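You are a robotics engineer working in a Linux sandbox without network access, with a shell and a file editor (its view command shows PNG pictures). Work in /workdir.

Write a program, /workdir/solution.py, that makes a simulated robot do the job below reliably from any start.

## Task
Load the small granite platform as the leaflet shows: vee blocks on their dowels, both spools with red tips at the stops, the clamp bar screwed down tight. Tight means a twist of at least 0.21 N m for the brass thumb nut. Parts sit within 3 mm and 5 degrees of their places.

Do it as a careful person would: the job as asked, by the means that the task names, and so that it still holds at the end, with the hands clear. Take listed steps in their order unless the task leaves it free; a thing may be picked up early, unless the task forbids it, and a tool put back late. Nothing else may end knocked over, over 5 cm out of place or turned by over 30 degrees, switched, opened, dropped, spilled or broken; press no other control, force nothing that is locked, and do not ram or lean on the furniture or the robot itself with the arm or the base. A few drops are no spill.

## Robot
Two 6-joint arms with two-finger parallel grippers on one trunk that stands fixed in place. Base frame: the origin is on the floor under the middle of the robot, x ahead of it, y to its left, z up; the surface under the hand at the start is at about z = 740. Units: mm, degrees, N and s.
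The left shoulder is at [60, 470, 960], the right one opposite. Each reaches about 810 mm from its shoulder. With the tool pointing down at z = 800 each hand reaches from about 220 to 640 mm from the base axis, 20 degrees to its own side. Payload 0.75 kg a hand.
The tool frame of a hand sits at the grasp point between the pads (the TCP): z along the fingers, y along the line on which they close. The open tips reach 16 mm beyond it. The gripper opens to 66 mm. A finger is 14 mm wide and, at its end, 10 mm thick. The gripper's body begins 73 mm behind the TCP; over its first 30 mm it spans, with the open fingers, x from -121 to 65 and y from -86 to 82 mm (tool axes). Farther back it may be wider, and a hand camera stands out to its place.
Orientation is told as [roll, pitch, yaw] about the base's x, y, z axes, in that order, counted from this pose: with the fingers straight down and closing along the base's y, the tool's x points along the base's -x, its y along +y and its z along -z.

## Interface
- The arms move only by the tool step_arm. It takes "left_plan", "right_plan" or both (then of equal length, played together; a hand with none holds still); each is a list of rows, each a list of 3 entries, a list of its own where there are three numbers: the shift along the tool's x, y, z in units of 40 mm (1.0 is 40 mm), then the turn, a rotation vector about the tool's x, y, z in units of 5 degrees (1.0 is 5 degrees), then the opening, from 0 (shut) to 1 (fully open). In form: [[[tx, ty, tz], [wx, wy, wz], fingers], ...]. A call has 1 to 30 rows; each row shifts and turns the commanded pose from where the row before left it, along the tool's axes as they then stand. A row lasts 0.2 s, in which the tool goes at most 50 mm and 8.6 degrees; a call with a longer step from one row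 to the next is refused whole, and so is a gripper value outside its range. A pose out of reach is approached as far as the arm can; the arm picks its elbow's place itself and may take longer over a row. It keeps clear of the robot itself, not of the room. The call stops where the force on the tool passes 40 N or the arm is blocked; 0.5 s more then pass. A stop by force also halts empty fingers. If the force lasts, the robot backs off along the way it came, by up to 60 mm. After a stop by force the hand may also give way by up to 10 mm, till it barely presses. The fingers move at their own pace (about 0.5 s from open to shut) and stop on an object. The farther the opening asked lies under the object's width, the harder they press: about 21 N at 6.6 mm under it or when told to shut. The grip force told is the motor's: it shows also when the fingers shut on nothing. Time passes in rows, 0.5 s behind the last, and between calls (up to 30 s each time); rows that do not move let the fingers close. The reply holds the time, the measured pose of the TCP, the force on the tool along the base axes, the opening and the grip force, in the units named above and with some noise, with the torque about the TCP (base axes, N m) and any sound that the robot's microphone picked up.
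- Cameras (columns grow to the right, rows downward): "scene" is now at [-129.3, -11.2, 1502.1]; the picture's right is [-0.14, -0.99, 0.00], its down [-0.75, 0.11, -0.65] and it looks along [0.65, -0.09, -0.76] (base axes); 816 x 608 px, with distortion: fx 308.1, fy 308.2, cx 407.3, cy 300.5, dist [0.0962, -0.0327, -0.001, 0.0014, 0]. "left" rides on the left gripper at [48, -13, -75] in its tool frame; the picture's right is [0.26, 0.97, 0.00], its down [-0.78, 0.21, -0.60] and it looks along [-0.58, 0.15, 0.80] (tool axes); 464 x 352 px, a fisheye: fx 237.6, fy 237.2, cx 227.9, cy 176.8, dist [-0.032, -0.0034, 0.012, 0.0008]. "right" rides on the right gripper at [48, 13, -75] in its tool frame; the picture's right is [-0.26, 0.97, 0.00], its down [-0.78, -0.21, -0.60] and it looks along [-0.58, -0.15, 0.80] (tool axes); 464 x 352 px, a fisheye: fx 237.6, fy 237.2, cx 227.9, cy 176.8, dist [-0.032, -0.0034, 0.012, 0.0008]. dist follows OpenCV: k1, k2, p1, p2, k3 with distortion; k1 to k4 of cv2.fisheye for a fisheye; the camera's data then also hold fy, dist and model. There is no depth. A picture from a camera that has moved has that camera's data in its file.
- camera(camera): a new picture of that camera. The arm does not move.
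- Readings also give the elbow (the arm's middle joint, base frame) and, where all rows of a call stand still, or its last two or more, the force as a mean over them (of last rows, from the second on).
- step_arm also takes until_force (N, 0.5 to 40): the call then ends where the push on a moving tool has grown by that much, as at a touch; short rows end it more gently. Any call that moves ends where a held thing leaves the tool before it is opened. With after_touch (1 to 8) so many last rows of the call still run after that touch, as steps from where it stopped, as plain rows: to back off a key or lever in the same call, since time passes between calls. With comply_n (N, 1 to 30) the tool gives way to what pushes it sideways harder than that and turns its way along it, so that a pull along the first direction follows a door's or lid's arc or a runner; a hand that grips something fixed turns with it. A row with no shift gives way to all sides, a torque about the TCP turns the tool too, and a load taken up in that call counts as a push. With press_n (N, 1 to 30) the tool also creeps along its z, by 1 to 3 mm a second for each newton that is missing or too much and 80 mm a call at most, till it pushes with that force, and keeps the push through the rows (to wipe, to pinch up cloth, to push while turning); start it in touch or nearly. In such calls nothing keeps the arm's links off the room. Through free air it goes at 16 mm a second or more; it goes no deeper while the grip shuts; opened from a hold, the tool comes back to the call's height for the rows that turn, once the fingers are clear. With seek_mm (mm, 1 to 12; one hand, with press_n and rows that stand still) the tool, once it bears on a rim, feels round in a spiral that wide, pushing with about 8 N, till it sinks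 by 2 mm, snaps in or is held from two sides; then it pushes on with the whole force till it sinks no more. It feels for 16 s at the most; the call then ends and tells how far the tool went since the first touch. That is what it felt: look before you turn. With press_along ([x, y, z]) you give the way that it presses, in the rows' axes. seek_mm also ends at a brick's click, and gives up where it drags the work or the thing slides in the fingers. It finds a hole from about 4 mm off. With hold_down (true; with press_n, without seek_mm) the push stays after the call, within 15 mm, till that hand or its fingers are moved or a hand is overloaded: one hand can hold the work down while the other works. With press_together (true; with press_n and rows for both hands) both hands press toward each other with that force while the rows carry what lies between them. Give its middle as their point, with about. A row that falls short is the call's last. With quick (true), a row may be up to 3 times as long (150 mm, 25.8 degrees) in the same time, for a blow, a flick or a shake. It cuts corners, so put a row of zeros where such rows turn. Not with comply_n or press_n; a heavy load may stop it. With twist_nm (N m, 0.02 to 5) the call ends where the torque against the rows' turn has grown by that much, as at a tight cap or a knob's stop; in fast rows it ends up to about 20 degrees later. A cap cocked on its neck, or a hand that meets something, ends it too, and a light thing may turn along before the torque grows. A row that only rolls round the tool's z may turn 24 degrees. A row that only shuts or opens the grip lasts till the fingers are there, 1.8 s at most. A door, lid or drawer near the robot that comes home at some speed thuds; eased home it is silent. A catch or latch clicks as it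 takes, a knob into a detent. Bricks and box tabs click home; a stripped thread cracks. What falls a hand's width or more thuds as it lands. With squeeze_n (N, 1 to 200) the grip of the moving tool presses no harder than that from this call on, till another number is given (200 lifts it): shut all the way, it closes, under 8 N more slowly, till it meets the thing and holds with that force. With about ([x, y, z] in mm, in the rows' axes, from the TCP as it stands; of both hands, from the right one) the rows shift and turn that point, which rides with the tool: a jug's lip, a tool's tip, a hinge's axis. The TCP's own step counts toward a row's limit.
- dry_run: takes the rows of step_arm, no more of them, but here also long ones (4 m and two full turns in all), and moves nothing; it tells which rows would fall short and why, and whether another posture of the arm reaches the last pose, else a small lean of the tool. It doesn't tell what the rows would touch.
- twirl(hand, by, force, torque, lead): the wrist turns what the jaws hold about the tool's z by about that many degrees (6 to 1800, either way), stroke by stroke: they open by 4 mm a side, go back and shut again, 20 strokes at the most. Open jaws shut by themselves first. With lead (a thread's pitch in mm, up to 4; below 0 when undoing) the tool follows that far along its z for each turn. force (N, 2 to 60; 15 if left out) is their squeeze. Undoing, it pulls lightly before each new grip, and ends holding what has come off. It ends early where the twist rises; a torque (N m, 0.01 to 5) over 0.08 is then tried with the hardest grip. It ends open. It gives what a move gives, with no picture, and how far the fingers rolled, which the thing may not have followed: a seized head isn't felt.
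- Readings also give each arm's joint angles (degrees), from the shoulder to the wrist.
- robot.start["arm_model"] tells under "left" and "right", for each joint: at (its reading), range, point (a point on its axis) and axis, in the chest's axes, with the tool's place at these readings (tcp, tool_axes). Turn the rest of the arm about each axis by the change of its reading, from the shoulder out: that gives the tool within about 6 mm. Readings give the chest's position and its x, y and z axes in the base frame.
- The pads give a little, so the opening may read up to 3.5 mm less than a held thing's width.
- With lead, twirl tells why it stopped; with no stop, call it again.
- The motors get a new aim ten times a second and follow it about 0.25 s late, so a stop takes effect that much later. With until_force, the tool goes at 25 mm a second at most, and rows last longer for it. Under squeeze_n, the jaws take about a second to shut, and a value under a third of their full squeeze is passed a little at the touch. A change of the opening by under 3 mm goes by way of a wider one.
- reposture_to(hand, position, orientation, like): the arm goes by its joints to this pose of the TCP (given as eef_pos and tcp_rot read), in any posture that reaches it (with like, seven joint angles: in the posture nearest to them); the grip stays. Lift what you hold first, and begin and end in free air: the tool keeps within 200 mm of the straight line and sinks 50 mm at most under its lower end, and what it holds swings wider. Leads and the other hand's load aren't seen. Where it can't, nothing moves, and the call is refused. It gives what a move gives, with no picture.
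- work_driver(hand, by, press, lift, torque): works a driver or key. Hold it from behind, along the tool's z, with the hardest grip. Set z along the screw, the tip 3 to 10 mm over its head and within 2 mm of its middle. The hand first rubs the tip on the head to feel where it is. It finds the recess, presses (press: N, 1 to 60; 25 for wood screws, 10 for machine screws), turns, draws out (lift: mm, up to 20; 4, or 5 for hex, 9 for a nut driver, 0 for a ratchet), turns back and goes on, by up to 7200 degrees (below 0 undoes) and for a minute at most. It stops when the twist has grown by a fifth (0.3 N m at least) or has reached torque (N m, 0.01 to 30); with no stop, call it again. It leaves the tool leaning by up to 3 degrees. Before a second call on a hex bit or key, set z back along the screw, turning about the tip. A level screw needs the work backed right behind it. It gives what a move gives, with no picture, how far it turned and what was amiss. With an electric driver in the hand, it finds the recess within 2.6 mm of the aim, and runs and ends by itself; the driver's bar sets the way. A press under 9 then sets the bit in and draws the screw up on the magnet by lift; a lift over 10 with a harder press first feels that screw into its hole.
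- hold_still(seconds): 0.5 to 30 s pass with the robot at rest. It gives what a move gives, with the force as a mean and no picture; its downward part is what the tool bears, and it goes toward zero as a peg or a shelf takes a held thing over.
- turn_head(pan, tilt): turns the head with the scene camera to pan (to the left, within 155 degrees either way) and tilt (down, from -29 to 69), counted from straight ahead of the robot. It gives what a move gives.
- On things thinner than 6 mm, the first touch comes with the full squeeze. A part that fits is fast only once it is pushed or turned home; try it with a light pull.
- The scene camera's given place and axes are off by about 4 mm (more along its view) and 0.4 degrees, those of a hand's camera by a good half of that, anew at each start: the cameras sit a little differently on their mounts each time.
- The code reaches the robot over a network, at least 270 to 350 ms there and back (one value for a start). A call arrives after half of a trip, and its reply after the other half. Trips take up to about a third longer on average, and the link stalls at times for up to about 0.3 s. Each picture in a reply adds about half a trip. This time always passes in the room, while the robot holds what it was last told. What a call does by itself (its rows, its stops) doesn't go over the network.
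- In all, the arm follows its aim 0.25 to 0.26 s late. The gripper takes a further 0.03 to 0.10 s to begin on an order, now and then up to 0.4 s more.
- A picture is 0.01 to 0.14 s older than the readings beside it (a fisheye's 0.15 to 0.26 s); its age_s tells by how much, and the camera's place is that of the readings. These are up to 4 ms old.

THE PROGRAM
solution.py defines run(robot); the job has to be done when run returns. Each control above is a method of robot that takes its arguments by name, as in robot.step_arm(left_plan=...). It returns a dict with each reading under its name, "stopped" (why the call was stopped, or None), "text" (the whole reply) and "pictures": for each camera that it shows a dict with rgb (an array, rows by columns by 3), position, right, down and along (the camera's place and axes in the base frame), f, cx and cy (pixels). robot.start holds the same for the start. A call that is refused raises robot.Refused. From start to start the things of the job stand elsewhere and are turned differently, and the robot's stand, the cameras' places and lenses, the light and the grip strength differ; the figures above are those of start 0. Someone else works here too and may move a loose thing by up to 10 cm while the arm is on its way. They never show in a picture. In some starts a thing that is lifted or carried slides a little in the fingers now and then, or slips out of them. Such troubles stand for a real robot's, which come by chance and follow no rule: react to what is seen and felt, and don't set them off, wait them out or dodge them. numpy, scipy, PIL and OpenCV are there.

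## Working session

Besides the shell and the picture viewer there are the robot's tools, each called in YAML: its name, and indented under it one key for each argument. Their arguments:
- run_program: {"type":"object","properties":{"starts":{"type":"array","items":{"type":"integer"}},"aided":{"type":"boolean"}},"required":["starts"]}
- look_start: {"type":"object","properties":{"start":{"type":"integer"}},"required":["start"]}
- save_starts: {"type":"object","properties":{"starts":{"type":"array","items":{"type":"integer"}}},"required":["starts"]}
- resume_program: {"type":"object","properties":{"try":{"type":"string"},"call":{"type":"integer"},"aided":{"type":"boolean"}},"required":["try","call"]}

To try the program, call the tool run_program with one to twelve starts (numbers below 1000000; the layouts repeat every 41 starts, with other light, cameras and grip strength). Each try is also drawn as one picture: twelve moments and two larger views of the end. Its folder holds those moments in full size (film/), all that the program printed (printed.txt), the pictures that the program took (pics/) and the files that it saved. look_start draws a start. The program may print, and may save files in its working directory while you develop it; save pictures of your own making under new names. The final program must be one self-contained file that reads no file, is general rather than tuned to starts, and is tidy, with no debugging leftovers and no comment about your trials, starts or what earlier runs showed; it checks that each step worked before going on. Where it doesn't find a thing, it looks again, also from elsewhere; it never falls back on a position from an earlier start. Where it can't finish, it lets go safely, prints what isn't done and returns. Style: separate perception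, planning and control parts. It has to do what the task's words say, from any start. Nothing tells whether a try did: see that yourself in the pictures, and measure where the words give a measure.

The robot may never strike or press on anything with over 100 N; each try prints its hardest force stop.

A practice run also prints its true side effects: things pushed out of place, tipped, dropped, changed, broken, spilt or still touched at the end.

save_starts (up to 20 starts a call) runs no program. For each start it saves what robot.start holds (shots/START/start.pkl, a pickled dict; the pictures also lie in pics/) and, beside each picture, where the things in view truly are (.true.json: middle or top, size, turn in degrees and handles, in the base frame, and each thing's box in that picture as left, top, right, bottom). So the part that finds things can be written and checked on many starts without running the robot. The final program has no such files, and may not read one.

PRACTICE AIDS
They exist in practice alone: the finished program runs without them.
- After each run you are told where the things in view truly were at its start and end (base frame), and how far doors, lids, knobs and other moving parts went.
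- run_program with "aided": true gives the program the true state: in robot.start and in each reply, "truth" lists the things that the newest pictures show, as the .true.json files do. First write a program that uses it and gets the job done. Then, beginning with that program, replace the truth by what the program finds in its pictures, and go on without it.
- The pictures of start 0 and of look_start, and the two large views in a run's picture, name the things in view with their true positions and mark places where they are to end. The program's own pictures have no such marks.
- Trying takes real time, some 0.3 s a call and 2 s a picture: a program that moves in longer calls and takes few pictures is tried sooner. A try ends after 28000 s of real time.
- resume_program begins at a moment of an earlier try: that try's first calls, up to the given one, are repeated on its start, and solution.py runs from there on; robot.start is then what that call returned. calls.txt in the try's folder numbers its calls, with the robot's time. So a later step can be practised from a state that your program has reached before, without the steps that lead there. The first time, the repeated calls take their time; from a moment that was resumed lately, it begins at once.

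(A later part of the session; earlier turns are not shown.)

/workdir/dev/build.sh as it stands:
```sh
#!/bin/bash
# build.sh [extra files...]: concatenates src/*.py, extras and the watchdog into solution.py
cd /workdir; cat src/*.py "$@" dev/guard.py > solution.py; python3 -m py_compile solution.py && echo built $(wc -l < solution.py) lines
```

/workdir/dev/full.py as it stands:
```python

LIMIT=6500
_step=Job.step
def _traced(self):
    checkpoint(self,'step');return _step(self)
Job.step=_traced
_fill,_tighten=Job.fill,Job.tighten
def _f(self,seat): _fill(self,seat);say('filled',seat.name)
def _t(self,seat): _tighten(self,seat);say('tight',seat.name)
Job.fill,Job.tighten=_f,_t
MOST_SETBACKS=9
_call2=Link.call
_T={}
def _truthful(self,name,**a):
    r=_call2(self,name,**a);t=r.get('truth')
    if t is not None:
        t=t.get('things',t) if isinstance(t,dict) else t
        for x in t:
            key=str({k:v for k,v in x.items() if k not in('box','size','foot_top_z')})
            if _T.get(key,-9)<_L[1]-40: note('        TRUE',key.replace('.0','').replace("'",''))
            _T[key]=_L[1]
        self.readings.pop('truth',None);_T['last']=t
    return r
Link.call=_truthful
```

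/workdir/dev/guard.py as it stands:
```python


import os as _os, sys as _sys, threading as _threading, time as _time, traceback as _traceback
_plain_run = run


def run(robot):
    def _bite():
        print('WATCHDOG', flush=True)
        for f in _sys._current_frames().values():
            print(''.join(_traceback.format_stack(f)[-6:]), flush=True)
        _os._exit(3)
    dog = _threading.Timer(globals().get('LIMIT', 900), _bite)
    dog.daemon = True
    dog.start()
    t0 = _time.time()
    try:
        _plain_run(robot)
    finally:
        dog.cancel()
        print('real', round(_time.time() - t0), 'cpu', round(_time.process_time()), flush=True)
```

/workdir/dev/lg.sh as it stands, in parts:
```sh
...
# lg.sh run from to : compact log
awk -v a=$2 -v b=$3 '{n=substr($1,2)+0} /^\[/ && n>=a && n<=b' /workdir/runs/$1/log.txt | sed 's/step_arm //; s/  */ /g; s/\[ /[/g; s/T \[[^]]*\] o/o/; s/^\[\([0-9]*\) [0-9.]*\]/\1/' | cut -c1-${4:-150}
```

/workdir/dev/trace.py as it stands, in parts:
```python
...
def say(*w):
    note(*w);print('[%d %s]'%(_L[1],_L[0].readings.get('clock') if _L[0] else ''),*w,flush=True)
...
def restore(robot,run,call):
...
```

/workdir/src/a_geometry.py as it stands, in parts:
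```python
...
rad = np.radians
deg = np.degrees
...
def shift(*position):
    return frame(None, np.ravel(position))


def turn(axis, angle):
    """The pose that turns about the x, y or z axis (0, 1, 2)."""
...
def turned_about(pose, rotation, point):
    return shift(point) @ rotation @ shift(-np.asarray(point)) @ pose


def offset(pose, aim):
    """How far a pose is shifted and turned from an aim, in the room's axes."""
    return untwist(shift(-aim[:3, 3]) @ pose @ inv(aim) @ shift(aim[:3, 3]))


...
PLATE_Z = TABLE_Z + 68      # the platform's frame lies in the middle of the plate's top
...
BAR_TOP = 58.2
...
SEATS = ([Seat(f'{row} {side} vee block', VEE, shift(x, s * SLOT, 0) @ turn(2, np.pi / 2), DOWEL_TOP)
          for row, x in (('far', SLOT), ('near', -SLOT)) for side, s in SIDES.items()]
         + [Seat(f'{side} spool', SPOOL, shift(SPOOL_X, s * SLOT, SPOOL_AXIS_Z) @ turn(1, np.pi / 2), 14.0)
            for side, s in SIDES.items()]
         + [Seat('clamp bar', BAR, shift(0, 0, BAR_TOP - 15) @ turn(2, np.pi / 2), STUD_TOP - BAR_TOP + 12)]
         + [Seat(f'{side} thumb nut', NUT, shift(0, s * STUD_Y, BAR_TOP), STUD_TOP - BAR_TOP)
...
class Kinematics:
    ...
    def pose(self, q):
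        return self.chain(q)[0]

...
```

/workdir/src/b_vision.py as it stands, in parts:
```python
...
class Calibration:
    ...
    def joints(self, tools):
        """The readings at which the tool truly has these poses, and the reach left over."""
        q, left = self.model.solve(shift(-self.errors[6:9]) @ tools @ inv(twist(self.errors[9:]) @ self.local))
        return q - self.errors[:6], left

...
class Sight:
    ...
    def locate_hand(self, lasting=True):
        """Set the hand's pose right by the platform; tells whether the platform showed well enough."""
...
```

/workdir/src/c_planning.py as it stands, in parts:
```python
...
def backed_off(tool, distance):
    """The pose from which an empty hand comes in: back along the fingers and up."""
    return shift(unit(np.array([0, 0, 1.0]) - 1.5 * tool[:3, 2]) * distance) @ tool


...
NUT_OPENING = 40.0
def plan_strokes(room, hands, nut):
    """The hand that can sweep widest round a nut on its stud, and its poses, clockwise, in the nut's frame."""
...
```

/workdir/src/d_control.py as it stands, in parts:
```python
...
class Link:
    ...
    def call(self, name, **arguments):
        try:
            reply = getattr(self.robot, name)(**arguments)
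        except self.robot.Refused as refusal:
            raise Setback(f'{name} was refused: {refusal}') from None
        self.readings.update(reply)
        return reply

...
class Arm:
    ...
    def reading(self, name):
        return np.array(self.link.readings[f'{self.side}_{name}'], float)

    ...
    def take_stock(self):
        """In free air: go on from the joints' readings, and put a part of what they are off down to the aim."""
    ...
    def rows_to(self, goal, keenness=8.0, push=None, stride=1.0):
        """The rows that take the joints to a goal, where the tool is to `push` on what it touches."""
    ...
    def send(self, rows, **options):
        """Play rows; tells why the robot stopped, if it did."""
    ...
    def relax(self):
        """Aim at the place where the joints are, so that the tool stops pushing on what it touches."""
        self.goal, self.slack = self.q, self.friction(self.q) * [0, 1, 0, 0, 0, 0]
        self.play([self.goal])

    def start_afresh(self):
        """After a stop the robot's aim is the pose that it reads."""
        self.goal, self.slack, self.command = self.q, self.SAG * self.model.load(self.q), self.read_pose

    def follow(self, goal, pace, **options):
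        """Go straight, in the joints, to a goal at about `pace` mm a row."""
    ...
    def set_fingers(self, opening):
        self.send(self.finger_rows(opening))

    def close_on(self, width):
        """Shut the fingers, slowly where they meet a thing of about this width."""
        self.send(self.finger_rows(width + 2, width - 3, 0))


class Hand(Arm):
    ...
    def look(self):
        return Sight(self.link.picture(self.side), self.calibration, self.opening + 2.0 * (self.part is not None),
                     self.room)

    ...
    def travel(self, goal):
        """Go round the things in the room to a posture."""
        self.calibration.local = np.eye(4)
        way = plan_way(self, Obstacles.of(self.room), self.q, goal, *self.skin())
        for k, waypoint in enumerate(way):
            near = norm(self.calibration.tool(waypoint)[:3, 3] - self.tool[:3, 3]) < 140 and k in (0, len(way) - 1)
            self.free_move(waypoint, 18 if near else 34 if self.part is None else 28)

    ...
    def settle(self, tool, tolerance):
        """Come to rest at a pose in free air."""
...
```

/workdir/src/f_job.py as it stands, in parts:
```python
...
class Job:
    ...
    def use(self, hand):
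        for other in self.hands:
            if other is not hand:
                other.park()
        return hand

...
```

```bash
cd /workdir; grep -h TRUE runs/023_start3/log.txt | grep nut | tail -2; for s in 3 4 12; do echo == $s; grep EXP runs/023_start$s/log.txt | sed 's/  */ /g; s/^\[[^]]*\] EXP//' | awk 'NR<8||NR%2==0||NR>22'; done
```

```text
[507 1265.5]         TRUE {name: brass thumb nut, centre: [495, 48, 875], yaw: 8, tilt: 0}
[508 1266.6]         TRUE {name: brass thumb nut, centre: [495, 48, 875], yaw: 7, tilt: 0}
== 3
 0 hand 0.0 nut [2.0] Tz 0.14 axis 0.04 stud 0.15 [-6.2 4.2 1.5] 28.6 27.0 tilt 24
 2 hand 1.8 nut [2.0] Tz -0.11 axis -0.05 stud -0.11 [ 3.5 -2.6 2.1] 28.5 27.3 tilt 24
 4 hand 3.3 nut [2.0] Tz -0.21 axis -0.17 stud -0.21 [-0.2 1.8 -0.9] 28.5 26.7 tilt 24
 6 hand 5.0 nut [2.0] Tz -0.32 axis -0.27 stud -0.32 [ 3. -2. 1.3] 28.5 26.9 tilt 24
 8 hand 6.6 nut [3.0] Tz -0.30 axis -0.31 stud -0.30 [-5.1 4.6 0.7] 28.5 27.0 tilt 24
 10 hand 8.4 nut [4.0] Tz -0.32 axis -0.36 stud -0.32 [-7.8 7.3 -0.1] 28.6 27.4 tilt 24
 12 hand 10.8 nut [6.0] Tz -0.30 axis -0.21 stud -0.30 [-8.5 9. -0.5] 28.6 26.4 tilt 24
 14 hand 13.1 nut [9.0] Tz -0.19 axis -0.28 stud -0.19 [-3. 4.5 1.3] 28.2 27.7 tilt 24
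 18 hand 17.4 nut [13.0] Tz -0.18 axis -0.13 stud -0.18 [-8.8 11.2 -0.7] 28.2 26.9 tilt 24
 22 hand 21.6 nut [17.0] Tz -0.09 axis -0.06 stud -0.09 [-9.9 9.8 0.8] 28.2 26.6 tilt 24
 22 hand 22.2 nut [18.0] Tz 0.15 axis -0.01 stud 0.15 [ 8. -9.1 -0.6] 28.2 27.3 tilt 24
 18 hand 18.7 nut [15.0] Tz 0.13 axis 0.10 stud 0.13 [ 8.7 -10.7 -0.1] 28.2 26.8 tilt 24
 14 hand 14.3 nut [11.0] Tz 0.18 axis 0.07 stud 0.18 [ 9.8 -10. -0.4] 28.3 26.4 tilt 24
 10 hand 10.8 nut [8.0] Tz 0.28 axis 0.23 stud 0.28 [ 4.8 -5.6 -4.1] 28.5 26.9 tilt 24
 6 hand 7.1 nut [6.0] Tz 0.35 axis 0.27 stud 0.35 [ 3.8 -5.8 -3.6] 28.3 27.1 tilt 24
 4 hand 5.5 nut [4.0] Tz 0.40 axis 0.37 stud 0.40 [ 4.1 -5.6 -5.5] 28.2 26.8 tilt 24
 2 hand 3.4 nut [4.0] Tz 0.41 axis 0.43 stud 0.41 [ 2.9 -3.8 -6.1] 28.5 27.4 tilt 24
 0 hand 1.3 nut [3.0] Tz 0.35 axis 0.34 stud 0.36 [-6.1 4.2 -8.7] 28.5 27.4 tilt 24
 -2 hand -0.8 nut [3.0] Tz 0.38 axis 0.36 stud 0.39 [-10.6 8.2 0. ] 28.7 28.1 tilt 24
 -4 hand -2.9 nut [2.0] Tz 0.31 axis 0.27 stud 0.33 [-11.8 7.6 0.2] 28.8 28.4 tilt 24
 -6 hand -5.2 nut [2.0] Tz 0.29 axis 0.23 stud 0.30 [-9.2 6.1 0.5] 29.1 28.2 tilt 24
 -8 hand -7.1 nut [2.0] Tz 0.27 axis 0.20 stud 0.28 [-9.4 5.7 0.5] 29.1 28.2 tilt 24
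 -10 hand -9.3 nut [2.0] Tz 0.26 axis 0.19 stud 0.27 [-7.4 4.3 0.5] 29.2 28.4 tilt 24
 -12 hand -11.3 nut [2.0] Tz 0.27 axis 0.21 stud 0.28 [-9.4 6.2 0.3] 29.1 28.2 tilt 24
 -14 hand -13.3 nut [2.0] Tz 0.20 axis 0.18 stud 0.22 [-11.3 8.2 0.3] 29.1 27.4 tilt 24
 -16 hand -15.7 nut [2.0] Tz 0.11 axis 0.06 stud 0.12 [-5.1 2.3 1.1] 29.0 28.3 tilt 25
== 4
 0 hand 0.1 nut [-3.0] Tz -0.13 axis -0.02 stud -0.13 [1.5 0. 7.4] 28.6 28.0 tilt 25
 2 hand 1.0 nut [-2.0] Tz -0.28 axis -0.19 stud -0.28 [ 4.3 -2. 6.4] 28.6 28.3 tilt 25
 4 hand 3.4 nut [0.0] Tz -0.22 axis -0.11 stud -0.22 [ 4.9 -3.7 5.2] 28.6 28.8 tilt 25
 6 hand 5.5 nut [2.0] Tz -0.25 axis -0.24 stud -0.25 [-6.8 7.7 -5.1] 28.6 28.9 tilt 25
 8 hand 7.1 nut [4.0] Tz -0.21 axis -0.21 stud -0.21 [-8.8 7.8 0.8] 28.6 28.3 tilt 25
 10 hand 9.3 nut [6.0] Tz -0.10 axis -0.15 stud -0.10 [-2.4 3.3 2.6] 28.6 28.8 tilt 25
 12 hand 12.0 nut [9.0] Tz -0.18 axis -0.10 stud -0.19 [-8.6 8.3 0.5] 28.6 28.7 tilt 25
 14 hand 13.7 nut [11.0] Tz -0.16 axis -0.12 stud -0.17 [-11. 9.9 0.3] 28.6 28.9 tilt 25
 18 hand 17.7 nut [15.0] Tz -0.08 axis -0.01 stud -0.09 [-9. 8.6 -0.3] 28.6 28.5 tilt 25
 22 hand 21.2 nut [18.0] Tz -0.11 axis -0.12 stud -0.12 [-7.6 7.7 -0.8] 28.6 28.9 tilt 25
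 22 hand 22.3 nut [20.0] Tz 0.10 axis 0.02 stud 0.11 [ 11.6 -10.6 -0.7] 28.6 28.3 tilt 25
 18 hand 18.1 nut [16.0] Tz 0.11 axis -0.02 stud 0.12 [ 10.6 -10.3 -1.1] 28.6 28.5 tilt 25
 14 hand 14.7 nut [15.0] Tz 0.11 axis 0.08 stud 0.11 [ 7. -6. -3.6] 28.2 28.3 tilt 25
 10 hand 10.4 nut [11.0] Tz 0.15 axis 0.02 stud 0.15 [ 9.1 -8.6 -2.2] 28.2 27.9 tilt 25
 6 hand 6.6 nut [7.0] Tz 0.17 axis 0.10 stud 0.17 [ 9.5 -7.4 -6.1] 28.2 27.6 tilt 25
 4 hand 4.7 nut [6.0] Tz 0.20 axis 0.17 stud 0.20 [ 6.2 -5.8 -7. ] 28.2 28.4 tilt 25
 2 hand 2.8 nut [4.0] Tz 0.19 axis 0.22 stud 0.19 [ 4.9 -5.3 -8.3] 28.2 28.1 tilt 25
 0 hand 0.8 nut [4.0] Tz 0.19 axis 0.18 stud 0.19 [ -4.6 3.6 -13.4] 28.2 27.8 tilt 25
 -2 hand -0.9 nut [2.0] Tz 0.24 axis 0.24 stud 0.25 [-11.3 8.4 -0.4] 28.4 27.9 tilt 25
 -4 hand -2.8 nut [0.0] Tz 0.28 axis 0.26 stud 0.29 [-8.6 7. 1.1] 28.4 27.6 tilt 24
 -6 hand -4.8 nut [-1.0] Tz 0.34 axis 0.28 stud 0.35 [-7.1 3.6 3.1] 28.4 27.7 tilt 25
 -8 hand -6.3 nut [-2.0] Tz 0.41 axis 0.44 stud 0.42 [-12.9 9.1 2.1] 28.5 27.2 tilt 25
 -10 hand -8.4 nut [-4.0] Tz 0.41 axis 0.35 stud 0.42 [-10.1 6.9 1.5] 28.4 28.7 tilt 25
 -12 hand -10.5 nut [-5.0] Tz 0.43 axis 0.40 stud 0.45 [-13.5 10.4 1. ] 28.4 28.2 tilt 25
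 -14 hand -12.6 nut [-5.0] Tz 0.48 axis 0.40 stud 0.49 [-9.8 5.6 -0.2] 28.9 28.7 tilt 24
 -16 hand -14.5 nut [-6.0] Tz 0.47 axis 0.40 stud 0.48 [-6.8 4. -0.3] 28.9 29.0 tilt 25
== 12
 0 hand 0.1 nut [32.0] Tz 0.07 axis 0.07 stud 0.04 [ 5.2 -3.5 9.3] 28.5 21.6 tilt 0
 2 hand 1.3 nut [32.0] Tz -0.15 axis -0.15 stud -0.21 [13.2 -8.4 4.9] 28.5 21.9 tilt 0
 4 hand 3.0 nut [32.0] Tz -0.21 axis -0.21 stud -0.26 [11.6 -8.4 -4.2] 28.5 21.4 tilt 0
 6 hand 4.8 nut [32.0] Tz -0.28 axis -0.28 stud -0.30 [ 5.2 -4.2 -4.9] 28.5 21.7 tilt 0
 8 hand 6.8 nut [32.0] Tz -0.31 axis -0.31 stud -0.37 [ 18. -10.6 -0.2] 28.5 21.8 tilt 0
 10 hand 8.8 nut [34.0] Tz -0.26 axis -0.26 stud -0.28 [ 7.2 -5. -6. ] 28.5 21.4 tilt 0
 12 hand 11.0 nut [36.0] Tz -0.26 axis -0.26 stud -0.28 [ 5.9 -3.2 -5.9] 28.5 21.3 tilt 0
 14 hand 13.2 nut [38.0] Tz -0.22 axis -0.22 stud -0.24 [ 5.9 -4.7 -7. ] 28.5 21.5 tilt 0
 18 hand 17.5 nut [43.0] Tz -0.16 axis -0.16 stud -0.19 [ 9.2 -5.8 -4.4] 28.6 20.9 tilt 0
 22 hand 21.7 nut [47.0] Tz -0.12 axis -0.12 stud -0.14 [ 6.3 -4.4 -6.2] 28.6 21.4 tilt 0
 22 hand 22.5 nut [48.0] Tz 0.10 axis 0.10 stud 0.14 [-14.6 6.8 -8.5] 28.6 21.7 tilt 0
 18 hand 18.7 nut [44.0] Tz 0.13 axis 0.13 stud 0.16 [-7.9 4.1 -1.5] 28.4 21.1 tilt 0
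 14 hand 14.9 nut [41.0] Tz 0.18 axis 0.18 stud 0.23 [-15.5 8.1 -1.9] 28.4 21.5 tilt 0
 10 hand 11.2 nut [38.0] Tz 0.28 axis 0.28 stud 0.32 [-10.5 5.8 0.3] 28.2 21.4 tilt 0
 6 hand 7.1 nut [36.0] Tz 0.30 axis 0.30 stud 0.34 [-10.1 5.7 -1. ] 28.2 20.8 tilt 0
 4 hand 5.4 nut [35.0] Tz 0.26 axis 0.26 stud 0.30 [-9.7 5.3 -0.4] 28.7 21.3 tilt 0
 2 hand 3.0 nut [34.0] Tz 0.30 axis 0.30 stud 0.34 [-8.4 5. -0.2] 28.7 21.3 tilt 0
 0 hand 1.2 nut [34.0] Tz 0.30 axis 0.30 stud 0.29 [2.2 0.1 6.2] 28.7 21.5 tilt 0
 -2 hand -0.6 nut [33.0] Tz 0.30 axis 0.30 stud 0.29 [2.6 0.2 4.7] 28.8 21.8 tilt 0
 -4 hand -2.8 nut [33.0] Tz 0.34 axis 0.34 stud 0.39 [-9.4 6.2 -2.5] 28.6 21.9 tilt 0
 -6 hand -4.9 nut [33.0] Tz 0.23 axis 0.23 stud 0.22 [2.8 0.2 8.6] 28.6 21.8 tilt 0
 -8 hand -6.9 nut [33.0] Tz 0.24 axis 0.24 stud 0.26 [-3.3 2.7 1.4] 28.7 21.7 tilt 0
 -10 hand -9.5 nut [33.0] Tz 0.08 axis 0.08 stud 0.10 [-2.2 1.6 -0.6] 28.4 21.4 tilt 0
 -12 hand -11.2 nut [33.0] Tz 0.12 axis 0.12 stud 0.20 [-9.5 6.8 -3. ] 28.4 21.1 tilt 0
 -14 hand -13.1 nut [33.0] Tz 0.19 axis 0.19 stud 0.21 [-1.8 1.9 -1.1] 28.0 21.3 tilt 0
 -16 hand -15.0 nut [33.0] Tz 0.20 axis 0.20 stud 0.20 [ 1.7 0.6 -0.1] 27.7 19.8 tilt 0
```

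```bash
cd /workdir; for s in 5 6 11 14 15; do echo == $s; grep EXP runs/023_start$s/log.txt | sed 's/  */ /g; s/^\[[^]]*\] EXP//' | awk '{printf "%s/%s/%s/%s ", $3,$5,$7,$(NF-3)} END{print $(NF-2),$NF}' | sed 's/\.0\]//g; s/\[//g'; done; for s in 4 12; do grep "TRUE.*nut.*875\|stroke\|torque\|tight" runs/023_start$s/log.txt | sed 's/  */ /g' | grep -B12 "tight left" | cut -c1-120; done; tail -3 runs/023_start12/calls.txt; ls runs/023_start12/ck_5*
cat > dev/exp2.py <<'E'

LIMIT=2500
def run(robot):
    job=restore(robot,'023_start12',503)
    nut=job.room.seated[SEATS[-2]]
    hand,sweep=plan_strokes(job.room,job.hands,nut);job.use(hand)
    S=shift(nut.pose[0,3],nut.pose[1,3],PLATE_Z+BAR_TOP);g=sweep[min(len(sweep)-1,max(5,len(sweep)//2))]
    hand.travel(hand.joints(backed_off(S@g,45)));hand.set_fingers(NUT_OPENING);hand.look().locate_hand()
    hand.settle(backed_off(S@g,18),2.5);hand.look()
    def yaw(): return [x['yaw'] for x in _T.get('last',[]) if 'nut' in x['name'] and abs(x['centre'][1]-S[1,3])<30]
    def tell(*w): say(*w,'nut',yaw(),'hand %.1f'%deg(offset(hand.tool,S@g)[5]),'Tz %.2f'%hand.reading('ft_torque')[2],hand.opening,hand.reading('grasp_force'))
    def at(a,dz=0): return shift(0,0,dz)@turned_about(S@g,turn(2,rad(a)),S[:3,3])
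    def stroke(a,b,step,dz=0,**o):
        hand.take_stock();hand.follow(hand.joints(at(a,dz)),20);hand.settle(at(a,dz),1.6);hand.take_stock();hand.close_on(30);tell('  gripped')
        rows=[r for x in np.linspace(a,b,int(round(abs(b-a)/step))+1)[1:] for r in hand.rows_to(hand.joints(at(x,dz)),stride=3)]
        st=hand.send(rows,quick=True,**o);tell('stroke',a,b,step,dz,o,st and st[:60])
        hand.relax();hand.set_fingers(NUT_OPENING)
    hand.settle(S@g,2.0);tell('begin')
    for step in (6,12,24): stroke(12,-12,step)
    stroke(-15,21,12)
    for step in (2,6,12,24,24): stroke(18,-18 if step==2 else -6,step)
    stroke(-15,21,12)
    stroke(18,-18,3,twist_nm=0.21)
    stroke(18,-18,3,twist_nm=0.3)
    for step in (6,12,24): stroke(12,-12,step,-5)
    stroke(-15,21,12)
    for T in (0.05,0.21,0.3,0.6):
        hand.take_stock();hand.follow(hand.joints(at(15)),20);hand.settle(at(15),1.6)
        r=job.link.call('twirl',hand=hand.side,by=60,torque=T,lead=1.25,force=30);hand.start_afresh();tell('twirl',T,r['text'][:300]);hand.set_fingers(NUT_OPENING)
E
dev/build.sh dev/trace.py dev/full.py dev/exp2.py
```

```text
== 5
-0.1/176/0.03/28.7 0.8/177/-0.26/28.7 2.9/178/-0.30/28.8 5.0/-180/-0.26/28.8 6.9/-178/-0.25/28.8 8.8/-176/-0.20/28.8 11.4/-174/-0.19/28.8 13.2/-172/-0.12/28.8 15.2/-170/-0.17/28.8 17.5/-167/-0.12/28.8 19.4/-165/-0.10/28.8 21.6/-163/-0.13/28.7 23.4/-162/-0.09/28.7 22.0/-163/0.11/28.7 20.4/-164/0.14/28.7 18.4/-166/0.13/28.7 16.7/-168/0.12/28.7 14.0/-170/0.18/28.7 12.3/-172/0.18/28.7 10.7/-174/0.24/28.7 8.4/-176/0.22/28.7 6.4/-177/0.25/28.7 4.9/-178/0.24/28.7 3.1/-179/0.27/28.7 1.0/180/0.28/28.8 -1.0/178/0.39/28.8 -2.9/177/0.44/28.8 -4.8/176/0.46/28.5 -6.9/175/0.44/28.5 -9.0/175/0.42/28.6 -11.1/174/0.38/28.9 -12.9/174/0.37/29.1 -15.2/174/0.33/29.1 33.3 25
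== 6
0.0/-4/-0.15/28.8 0.8/-3/-0.30/28.8 3.1/-1/-0.28/28.8 5.2/1/-0.24/28.8 6.9/3/-0.16/28.8 9.2/5/-0.14/28.8 11.3/8/-0.15/28.8 13.2/9/-0.15/28.8 15.5/12/-0.12/28.8 18.0/14/-0.10/28.8 19.4/16/-0.11/28.8 21.7/18/-0.06/28.8 23.9/20/-0.07/28.8 22.6/19/0.09/28.8 20.5/17/0.07/28.7 18.6/15/0.05/28.7 16.4/13/0.13/28.7 14.7/12/0.16/28.7 12.6/10/0.07/28.7 10.8/10/0.10/28.3 8.9/9/0.19/28.5 6.9/7/0.15/28.5 4.7/5/0.18/28.5 3.4/4/0.22/28.5 0.8/3/0.15/28.5 -1.0/1/0.26/28.4 -2.7/0/0.30/28.5 -4.7/-2/0.38/28.5 -6.7/-4/0.35/28.5 -8.2/-4/0.45/28.5 -10.1/-5/0.49/28.7 -12.0/-5/0.45/28.6 -14.0/-6/0.47/28.7 32.8 9
== 11
0.0/-146/0.02/28.4 1.2/-146/-0.14/28.3 3.3/-146/-0.07/28.3 5.0/-146/-0.25/28.6 6.9/-146/-0.23/28.6 8.4/-145/-0.36/28.6 10.9/-142/-0.28/28.6 12.4/-141/-0.28/28.6 14.9/-139/-0.22/28.6 17.4/-136/-0.18/28.6 19.3/-134/-0.18/28.6 21.4/-132/-0.09/28.6 23.6/-130/-0.13/28.6 21.8/-132/0.15/28.6 20.0/-134/0.20/28.6 18.4/-135/0.22/28.6 16.4/-137/0.21/28.6 14.8/-139/0.24/28.6 12.6/-141/0.33/28.6 10.7/-142/0.30/28.6 9.1/-144/0.35/28.6 7.1/-145/0.39/28.6 5.0/-147/0.47/28.6 3.3/-148/0.47/28.6 1.7/-149/0.54/28.5 -0.3/-149/0.52/28.8 -2.5/-150/0.45/28.9 -4.4/-150/0.42/28.6 -6.6/-150/0.40/28.7 -9.0/-151/0.37/29.1 -11.1/-151/0.39/29.2 -13.1/-151/0.38/29.2 -15.2/-151/0.35/29.2 32.5 25
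== 14
-0.1/160/0.16/28.8 1.7/160/-0.06/28.8 3.6/160/0.02/28.5 5.5/160/-0.25/28.4 7.0/160/-0.27/28.4 9.0/161/-0.35/28.4 10.9/162/-0.34/28.4 12.8/164/-0.31/28.4 15.0/166/-0.27/28.4 16.9/168/-0.25/28.4 19.3/170/-0.20/28.4 21.5/172/-0.15/28.4 22.8/174/-0.18/28.4 22.1/173/0.19/28.4 20.5/172/0.21/28.4 18.3/170/0.21/28.4 16.6/169/0.22/28.4 14.5/167/0.27/28.4 12.4/165/0.32/28.4 10.9/165/0.24/28.4 8.6/163/0.37/28.4 6.6/162/0.40/28.4 4.9/161/0.41/28.4 3.1/160/0.43/28.4 0.8/160/0.34/28.5 -1.1/160/0.36/28.6 -3.4/160/0.30/28.7 -5.5/159/0.27/29.0 -7.4/159/0.33/29.0 -9.6/159/0.29/29.0 -11.5/159/0.24/29.0 -13.9/159/0.20/29.1 -15.8/159/0.21/28.7 30.3 35
== 15
-0.0/-109/-0.02/29.3 1.4/-109/-0.11/29.3 3.0/-109/-0.18/29.2 5.5/-109/-0.11/29.2 7.7/-109/-0.10/28.8 9.7/-109/-0.02/28.7 11.7/-109/-0.11/28.7 13.4/-109/-0.22/28.7 15.1/-108/-0.24/28.7 17.2/-106/-0.28/28.7 19.7/-103/-0.14/28.7 21.3/-102/-0.21/28.7 23.7/-99/-0.19/28.7 22.3/-101/0.18/28.7 20.4/-103/0.27/28.7 18.2/-104/0.28/28.7 16.7/-106/0.27/28.7 14.5/-108/0.33/28.7 12.8/-109/0.33/28.7 10.6/-110/0.37/28.5 8.7/-111/0.43/28.6 6.7/-112/0.30/29.0 4.4/-112/0.26/29.1 2.7/-112/0.16/29.0 0.7/-112/0.28/29.3 -1.6/-112/0.23/29.4 -3.5/-112/0.24/29.4 -5.7/-112/0.18/29.4 -7.8/-112/0.15/29.3 -9.9/-112/0.09/28.9 -12.1/-112/0.10/29.2 -13.8/-112/0.10/29.1 -16.1/-112/0.07/28.6 24.5 35
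[434 1080.2] TRUE {name: brass thumb nut, centre: [545, 98, 875], yaw: 53, tilt: 0}
[436 1086.4] . step_arm left 30 [536.9 87.6 898.8] F [-1.7 1.6 -3.8] T [-1.6 -1.3 -1.7] o 28.9 29.2 stopped in row 10 (l
[436 1086.4] TRUE {name: brass thumb nut, centre: [545, 98, 875], yaw: 1, tilt: 0}
[436 1086.4] stroke 17 stopped in row 10 (left hand): the torque grew by the amount asked; the commanded pose is now the
[437 1087.4] torque -0.01 -0.12 28.7 [ 1.1 -2. -7.6]
[438 1088.4] torque 0.32 0.16 28.9 [ 11.2 -11.6 -7.2]
[439 1089.4] TRUE {name: brass thumb nut, centre: [545, 98, 875], yaw: -1, tilt: 0}
[439 1089.4] torque 0.36 0.19 28.9 [ 11. -10.8 -7.6]
[440 1090.4] TRUE {name: brass thumb nut, centre: [545, 98, 875], yaw: -3, tilt: 0}
[440 1090.4] torque 0.43 0.36 28.9 [ 8.9 -8.8 -8.1]
[444 1095.5] tight left thumb nut
[365 873.9] torque 0.28 0.28 28.4 [-8.7 4.6 -2.1]
[366 874.9] TRUE {name: brass thumb nut, centre: [545, 198, 875], yaw: 33, tilt: 0}
[366 874.9] torque 0.32 0.32 28.4 [-2.2 1.3 0.1]
[367 875.9] torque 0.31 0.31 28.7 [-9.2 5.9 -3.5]
[368 877.0] torque 0.35 0.35 28.8 [-6. 3.9 -2.2]
[369 878.0] TRUE {name: brass thumb nut, centre: [545, 198, 875], yaw: 32, tilt: 0}
[369 878.0] torque 0.31 0.31 28.8 [-5.6 4.1 -3.1]
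[370 879.0] torque 0.23 0.23 28.8 [-12.1 7.8 -8.3]
[371 880.1] torque 0.34 0.34 29.4 [ 2.2 -0.7 0.5]
[372 881.1] torque 0.35 0.35 29.4 [-3.4 2.2 -2.8]
[373 882.2] torque 0.22 0.22 28.8 [ 2.7 0.1 -2.8]
[374 883.2] torque 0.19 0.19 28.3 [-7.6 4. -8.2]
[378 888.7] tight left thumb nut
546 1274.2 s step_arm
547 1276.3 s step_arm
548 1279.6 s step_arm
runs/023_start12/ck_503.pkl
built 2320 lines
```

resume_program:
  try: "023_start12"
  call: 503
  aided: true

```text
start 12: the program ran to its end; ended at 1435 s after 108 calls; force stops 0; side effects: pf nut1 is still touched; picture: runs/024_start12/film.png
truly, at the start (base frame, mm): blue vee block middle [373.0, 380.0, 755.0], turned -106.0 degrees; blue vee block middle [340.0, 244.0, 755.0], turned 166.0 degrees; blue vee block middle [518.0, 357.0, 755.0], turned 100.0 degrees; blue vee block middle [423.0, 272.0, 755.0], turned 136.0 degrees; red-tipped spool middle [346.0, 149.0, 803.0], turned -94.0 degrees; red-tipped spool middle [342.0, 80.0, 803.0], turned -94.0 degrees; orange clamp bar middle [371.0, -81.0, 747.0], turned -38.0 degrees; brass thumb nut middle [590.0, -144.0, 748.0], turned -152.0 degrees; brass thumb nut middle [519.0, -209.0, 748.0], turned 68.0 degrees; twin spool pallet middle [344.0, 115.0, 757.0], turned -94.0 degrees
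truly, at the end (base frame, mm): blue vee block middle [583.0, 72.0, 823.0], turned 90.0 degrees; blue vee block middle [583.0, 148.0, 823.0], turned -90.0 degrees; blue vee block middle [507.0, 148.0, 823.0], turned 90.0 degrees; blue vee block middle [507.0, 72.0, 823.0], turned 90.0 degrees; red-tipped spool middle [546.0, 148.0, 841.0], turned 90.0 degrees; red-tipped spool middle [546.0, 72.0, 841.0], turned -90.0 degrees; orange clamp bar middle [545.0, 110.0, 859.0], turned -90.0 degrees; brass thumb nut middle [545.0, 22.0, 875.0], turned -165.0 degrees; brass thumb nut middle [545.0, 198.0, 875.0], turned 29.0 degrees; twin spool pallet middle [344.0, 114.0, 757.0], turned -94.0 degrees; leaflet middle [765.0, 1.0, 873.0], turned -87.0 degrees
 21.7
[563 1309.2] stroke -15 21 12 0 {} None nut [31.0] hand 20.8 Tz -0.10 27.3 17.9
[567 1315.0]   gripped nut [31.0] hand 17.6 Tz -0.05 28.9 22.2
[568 1318.3] stroke 18 -18 3 0 {'twist_nm': 0.21} stopped in row 7 (left hand): the torque grew by the amount  nut [31.0] hand 1.8 Tz -0.17 28.6 21.9
[573 1325.1]   gripped nut [31.0] hand 17.8 Tz -0.02 28.9 22.0
[574 1330.0] stroke 18 -18 3 0 {'twist_nm': 0.3} None nut [30.0] hand -16.8 Tz 0.22 28.5 19.5
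[578 1336.3]   gripped nut [30.0] hand 12.0 Tz 0.01 28.8 21.6
[579 1338.1] stroke 12 -12 6 -5 {} None nut [30.0] hand -10.4 Tz 0.29 28.8 22.0
[583 1343.9]   gripped nut [30.0] hand 12.3 Tz -0.01 29.4 21.6
[584 1345.1] stroke 12 -12 12 -5 {} None nut [29.0] hand -10.4 Tz 0.30 29.1 21.6
[588 1350.9]   gripped nut [29.0] hand 12.2 Tz 0.01 28.9 21.1
[589 1351.9] stroke 12 -12 24 -5 {} None nut [29.0] hand -10.0 Tz 0.24 29.5 22.0
[593 1357.2]   gripped nut [29.0] hand -15.0 Tz 0.05 29.2 22.2
[594 1358.8] stroke -15 21 12 0 {} None nut [29.0] hand 21.0 Tz -0.12 27.3 17.6
[599 1375.8] twirl 0.05 clock: 1375.8
left_eef_pos: [547.7, 197.9, 891.2]
left_tcp_rot: [0.3, -1.1, 31.2]
left_ft_force: [-11.0, 5.6, -2.0]
left_mean force: [-9.8, 5.24, -2.22]
left_ft_torque: [-0.13, -0.17, -0.02]
left_opening: 45.7
left_grasp_force: 0.1
left_joint angles: [29.6, 46.7, 0.0, 49.4, -1.1, 83.7, 60.8]
left_el nut [29.0] hand -11.6 Tz -0.02 45.7 0.1
[604 1394.5] twirl 0.21 clock: 1394.5
left_eef_pos: [549.5, 197.4, 892.9]
left_tcp_rot: [0.3, -1.3, 14.2]
left_ft_force: [-6.4, 4.1, -2.0]
left_mean force: [-5.99, 3.26, -1.58]
left_ft_torque: [-0.13, -0.2, 0.01]
left_opening: 45.3
left_grasp_force: 0.1
left_joint angles: [29.5, 46.7, 0.0, 48.9, -1.1, 83.7, 43.8]
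left_elbo nut [29.0] hand -28.6 Tz 0.01 45.3 0.1
[607 1411.5] twirl 0.3 clock: 1411.5
left_eef_pos: [549.7, 197.4, 892.4]
left_tcp_rot: [0.9, -1.8, 11.4]
left_ft_force: [-5.1, 3.4, -1.8]
left_mean force: [-5.77, 3.33, -1.67]
left_ft_torque: [-0.14, -0.19, -0.01]
left_opening: 45.7
left_grasp_force: 0.0
left_joint angles: [29.8, 46.7, 0.0, 49.1, -1.8, 83.4, 41.4]
left_el nut [29.0] hand -31.4 Tz -0.01 45.7 0.0
[610 1433.4] twirl 0.6 clock: 1433.4
left_eef_pos: [559.3, 194.5, 886.8]
left_tcp_rot: [2.3, -0.4, -29.3]
left_ft_force: [4.4, -2.4, 1.2]
left_mean force: [5.88, -4.36, 0.83]
left_ft_torque: [-0.14, -0.16, -0.02]
left_opening: 45.6
left_grasp_force: 0.0
left_joint angles: [29.7, 50.5, 0.0, 43.0, -2.4, 86.2, 0.5]
left_elbo nut [29.0] hand -72.2 Tz -0.02 45.6 0.0
real 293 cpu 6
```

```bash
cd /workdir && wc -l src/*.py && cat dev/build.sh dev/full.py dev/lg.sh && ls runs | tail -20
```

```text
   433 src/a_geometry.py
   561 src/b_vision.py
   391 src/c_planning.py
   219 src/d_control.py
   325 src/e_skills.py
   273 src/f_job.py
  2202 total
#!/bin/bash
# build.sh [extra files...]: concatenates src/*.py, extras and the watchdog into solution.py
cd /workdir; cat src/*.py "$@" dev/guard.py > solution.py; python3 -m py_compile solution.py && echo built $(wc -l < solution.py) lines

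LIMIT=6500
_step=Job.step
def _traced(self):
    checkpoint(self,'step');return _step(self)
Job.step=_traced
_fill,_tighten=Job.fill,Job.tighten
def _f(self,seat): _fill(self,seat);say('filled',seat.name)
def _t(self,seat): _tighten(self,seat);say('tight',seat.name)
Job.fill,Job.tighten=_f,_t
MOST_SETBACKS=9
_call2=Link.call
_T={}
def _truthful(self,name,**a):
    r=_call2(self,name,**a);t=r.get('truth')
    if t is not None:
        t=t.get('things',t) if isinstance(t,dict) else t
        for x in t:
            key=str({k:v for k,v in x.items() if k not in('box','size','foot_top_z')})
            if _T.get(key,-9)<_L[1]-40: note('        TRUE',key.replace('.0','').replace("'",''))
            _T[key]=_L[1]
        self.readings.pop('truth',None);_T['last']=t
    return r
Link.call=_truthful
#!/bin/bash
# lg.sh run from to : compact log
awk -v a=$2 -v b=$3 '{n=substr($1,2)+0} /^\[/ && n>=a && n<=b' /workdir/runs/$1/log.txt | sed 's/step_arm //; s/  */ /g; s/\[ /[/g; s/T \[[^]]*\] o/o/; s/^\[\([0-9]*\) [0-9.]*\]/\1/' | cut -c1-${4:-150}
022_start18
022_start2
022_start5
022_start6
022_start7
022_start8
022_start9
023_start0
023_start10
023_start11
023_start12
023_start13
023_start14
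023_start15
023_start3
023_start4
023_start5
023_start6
023_start7
024_start12
```

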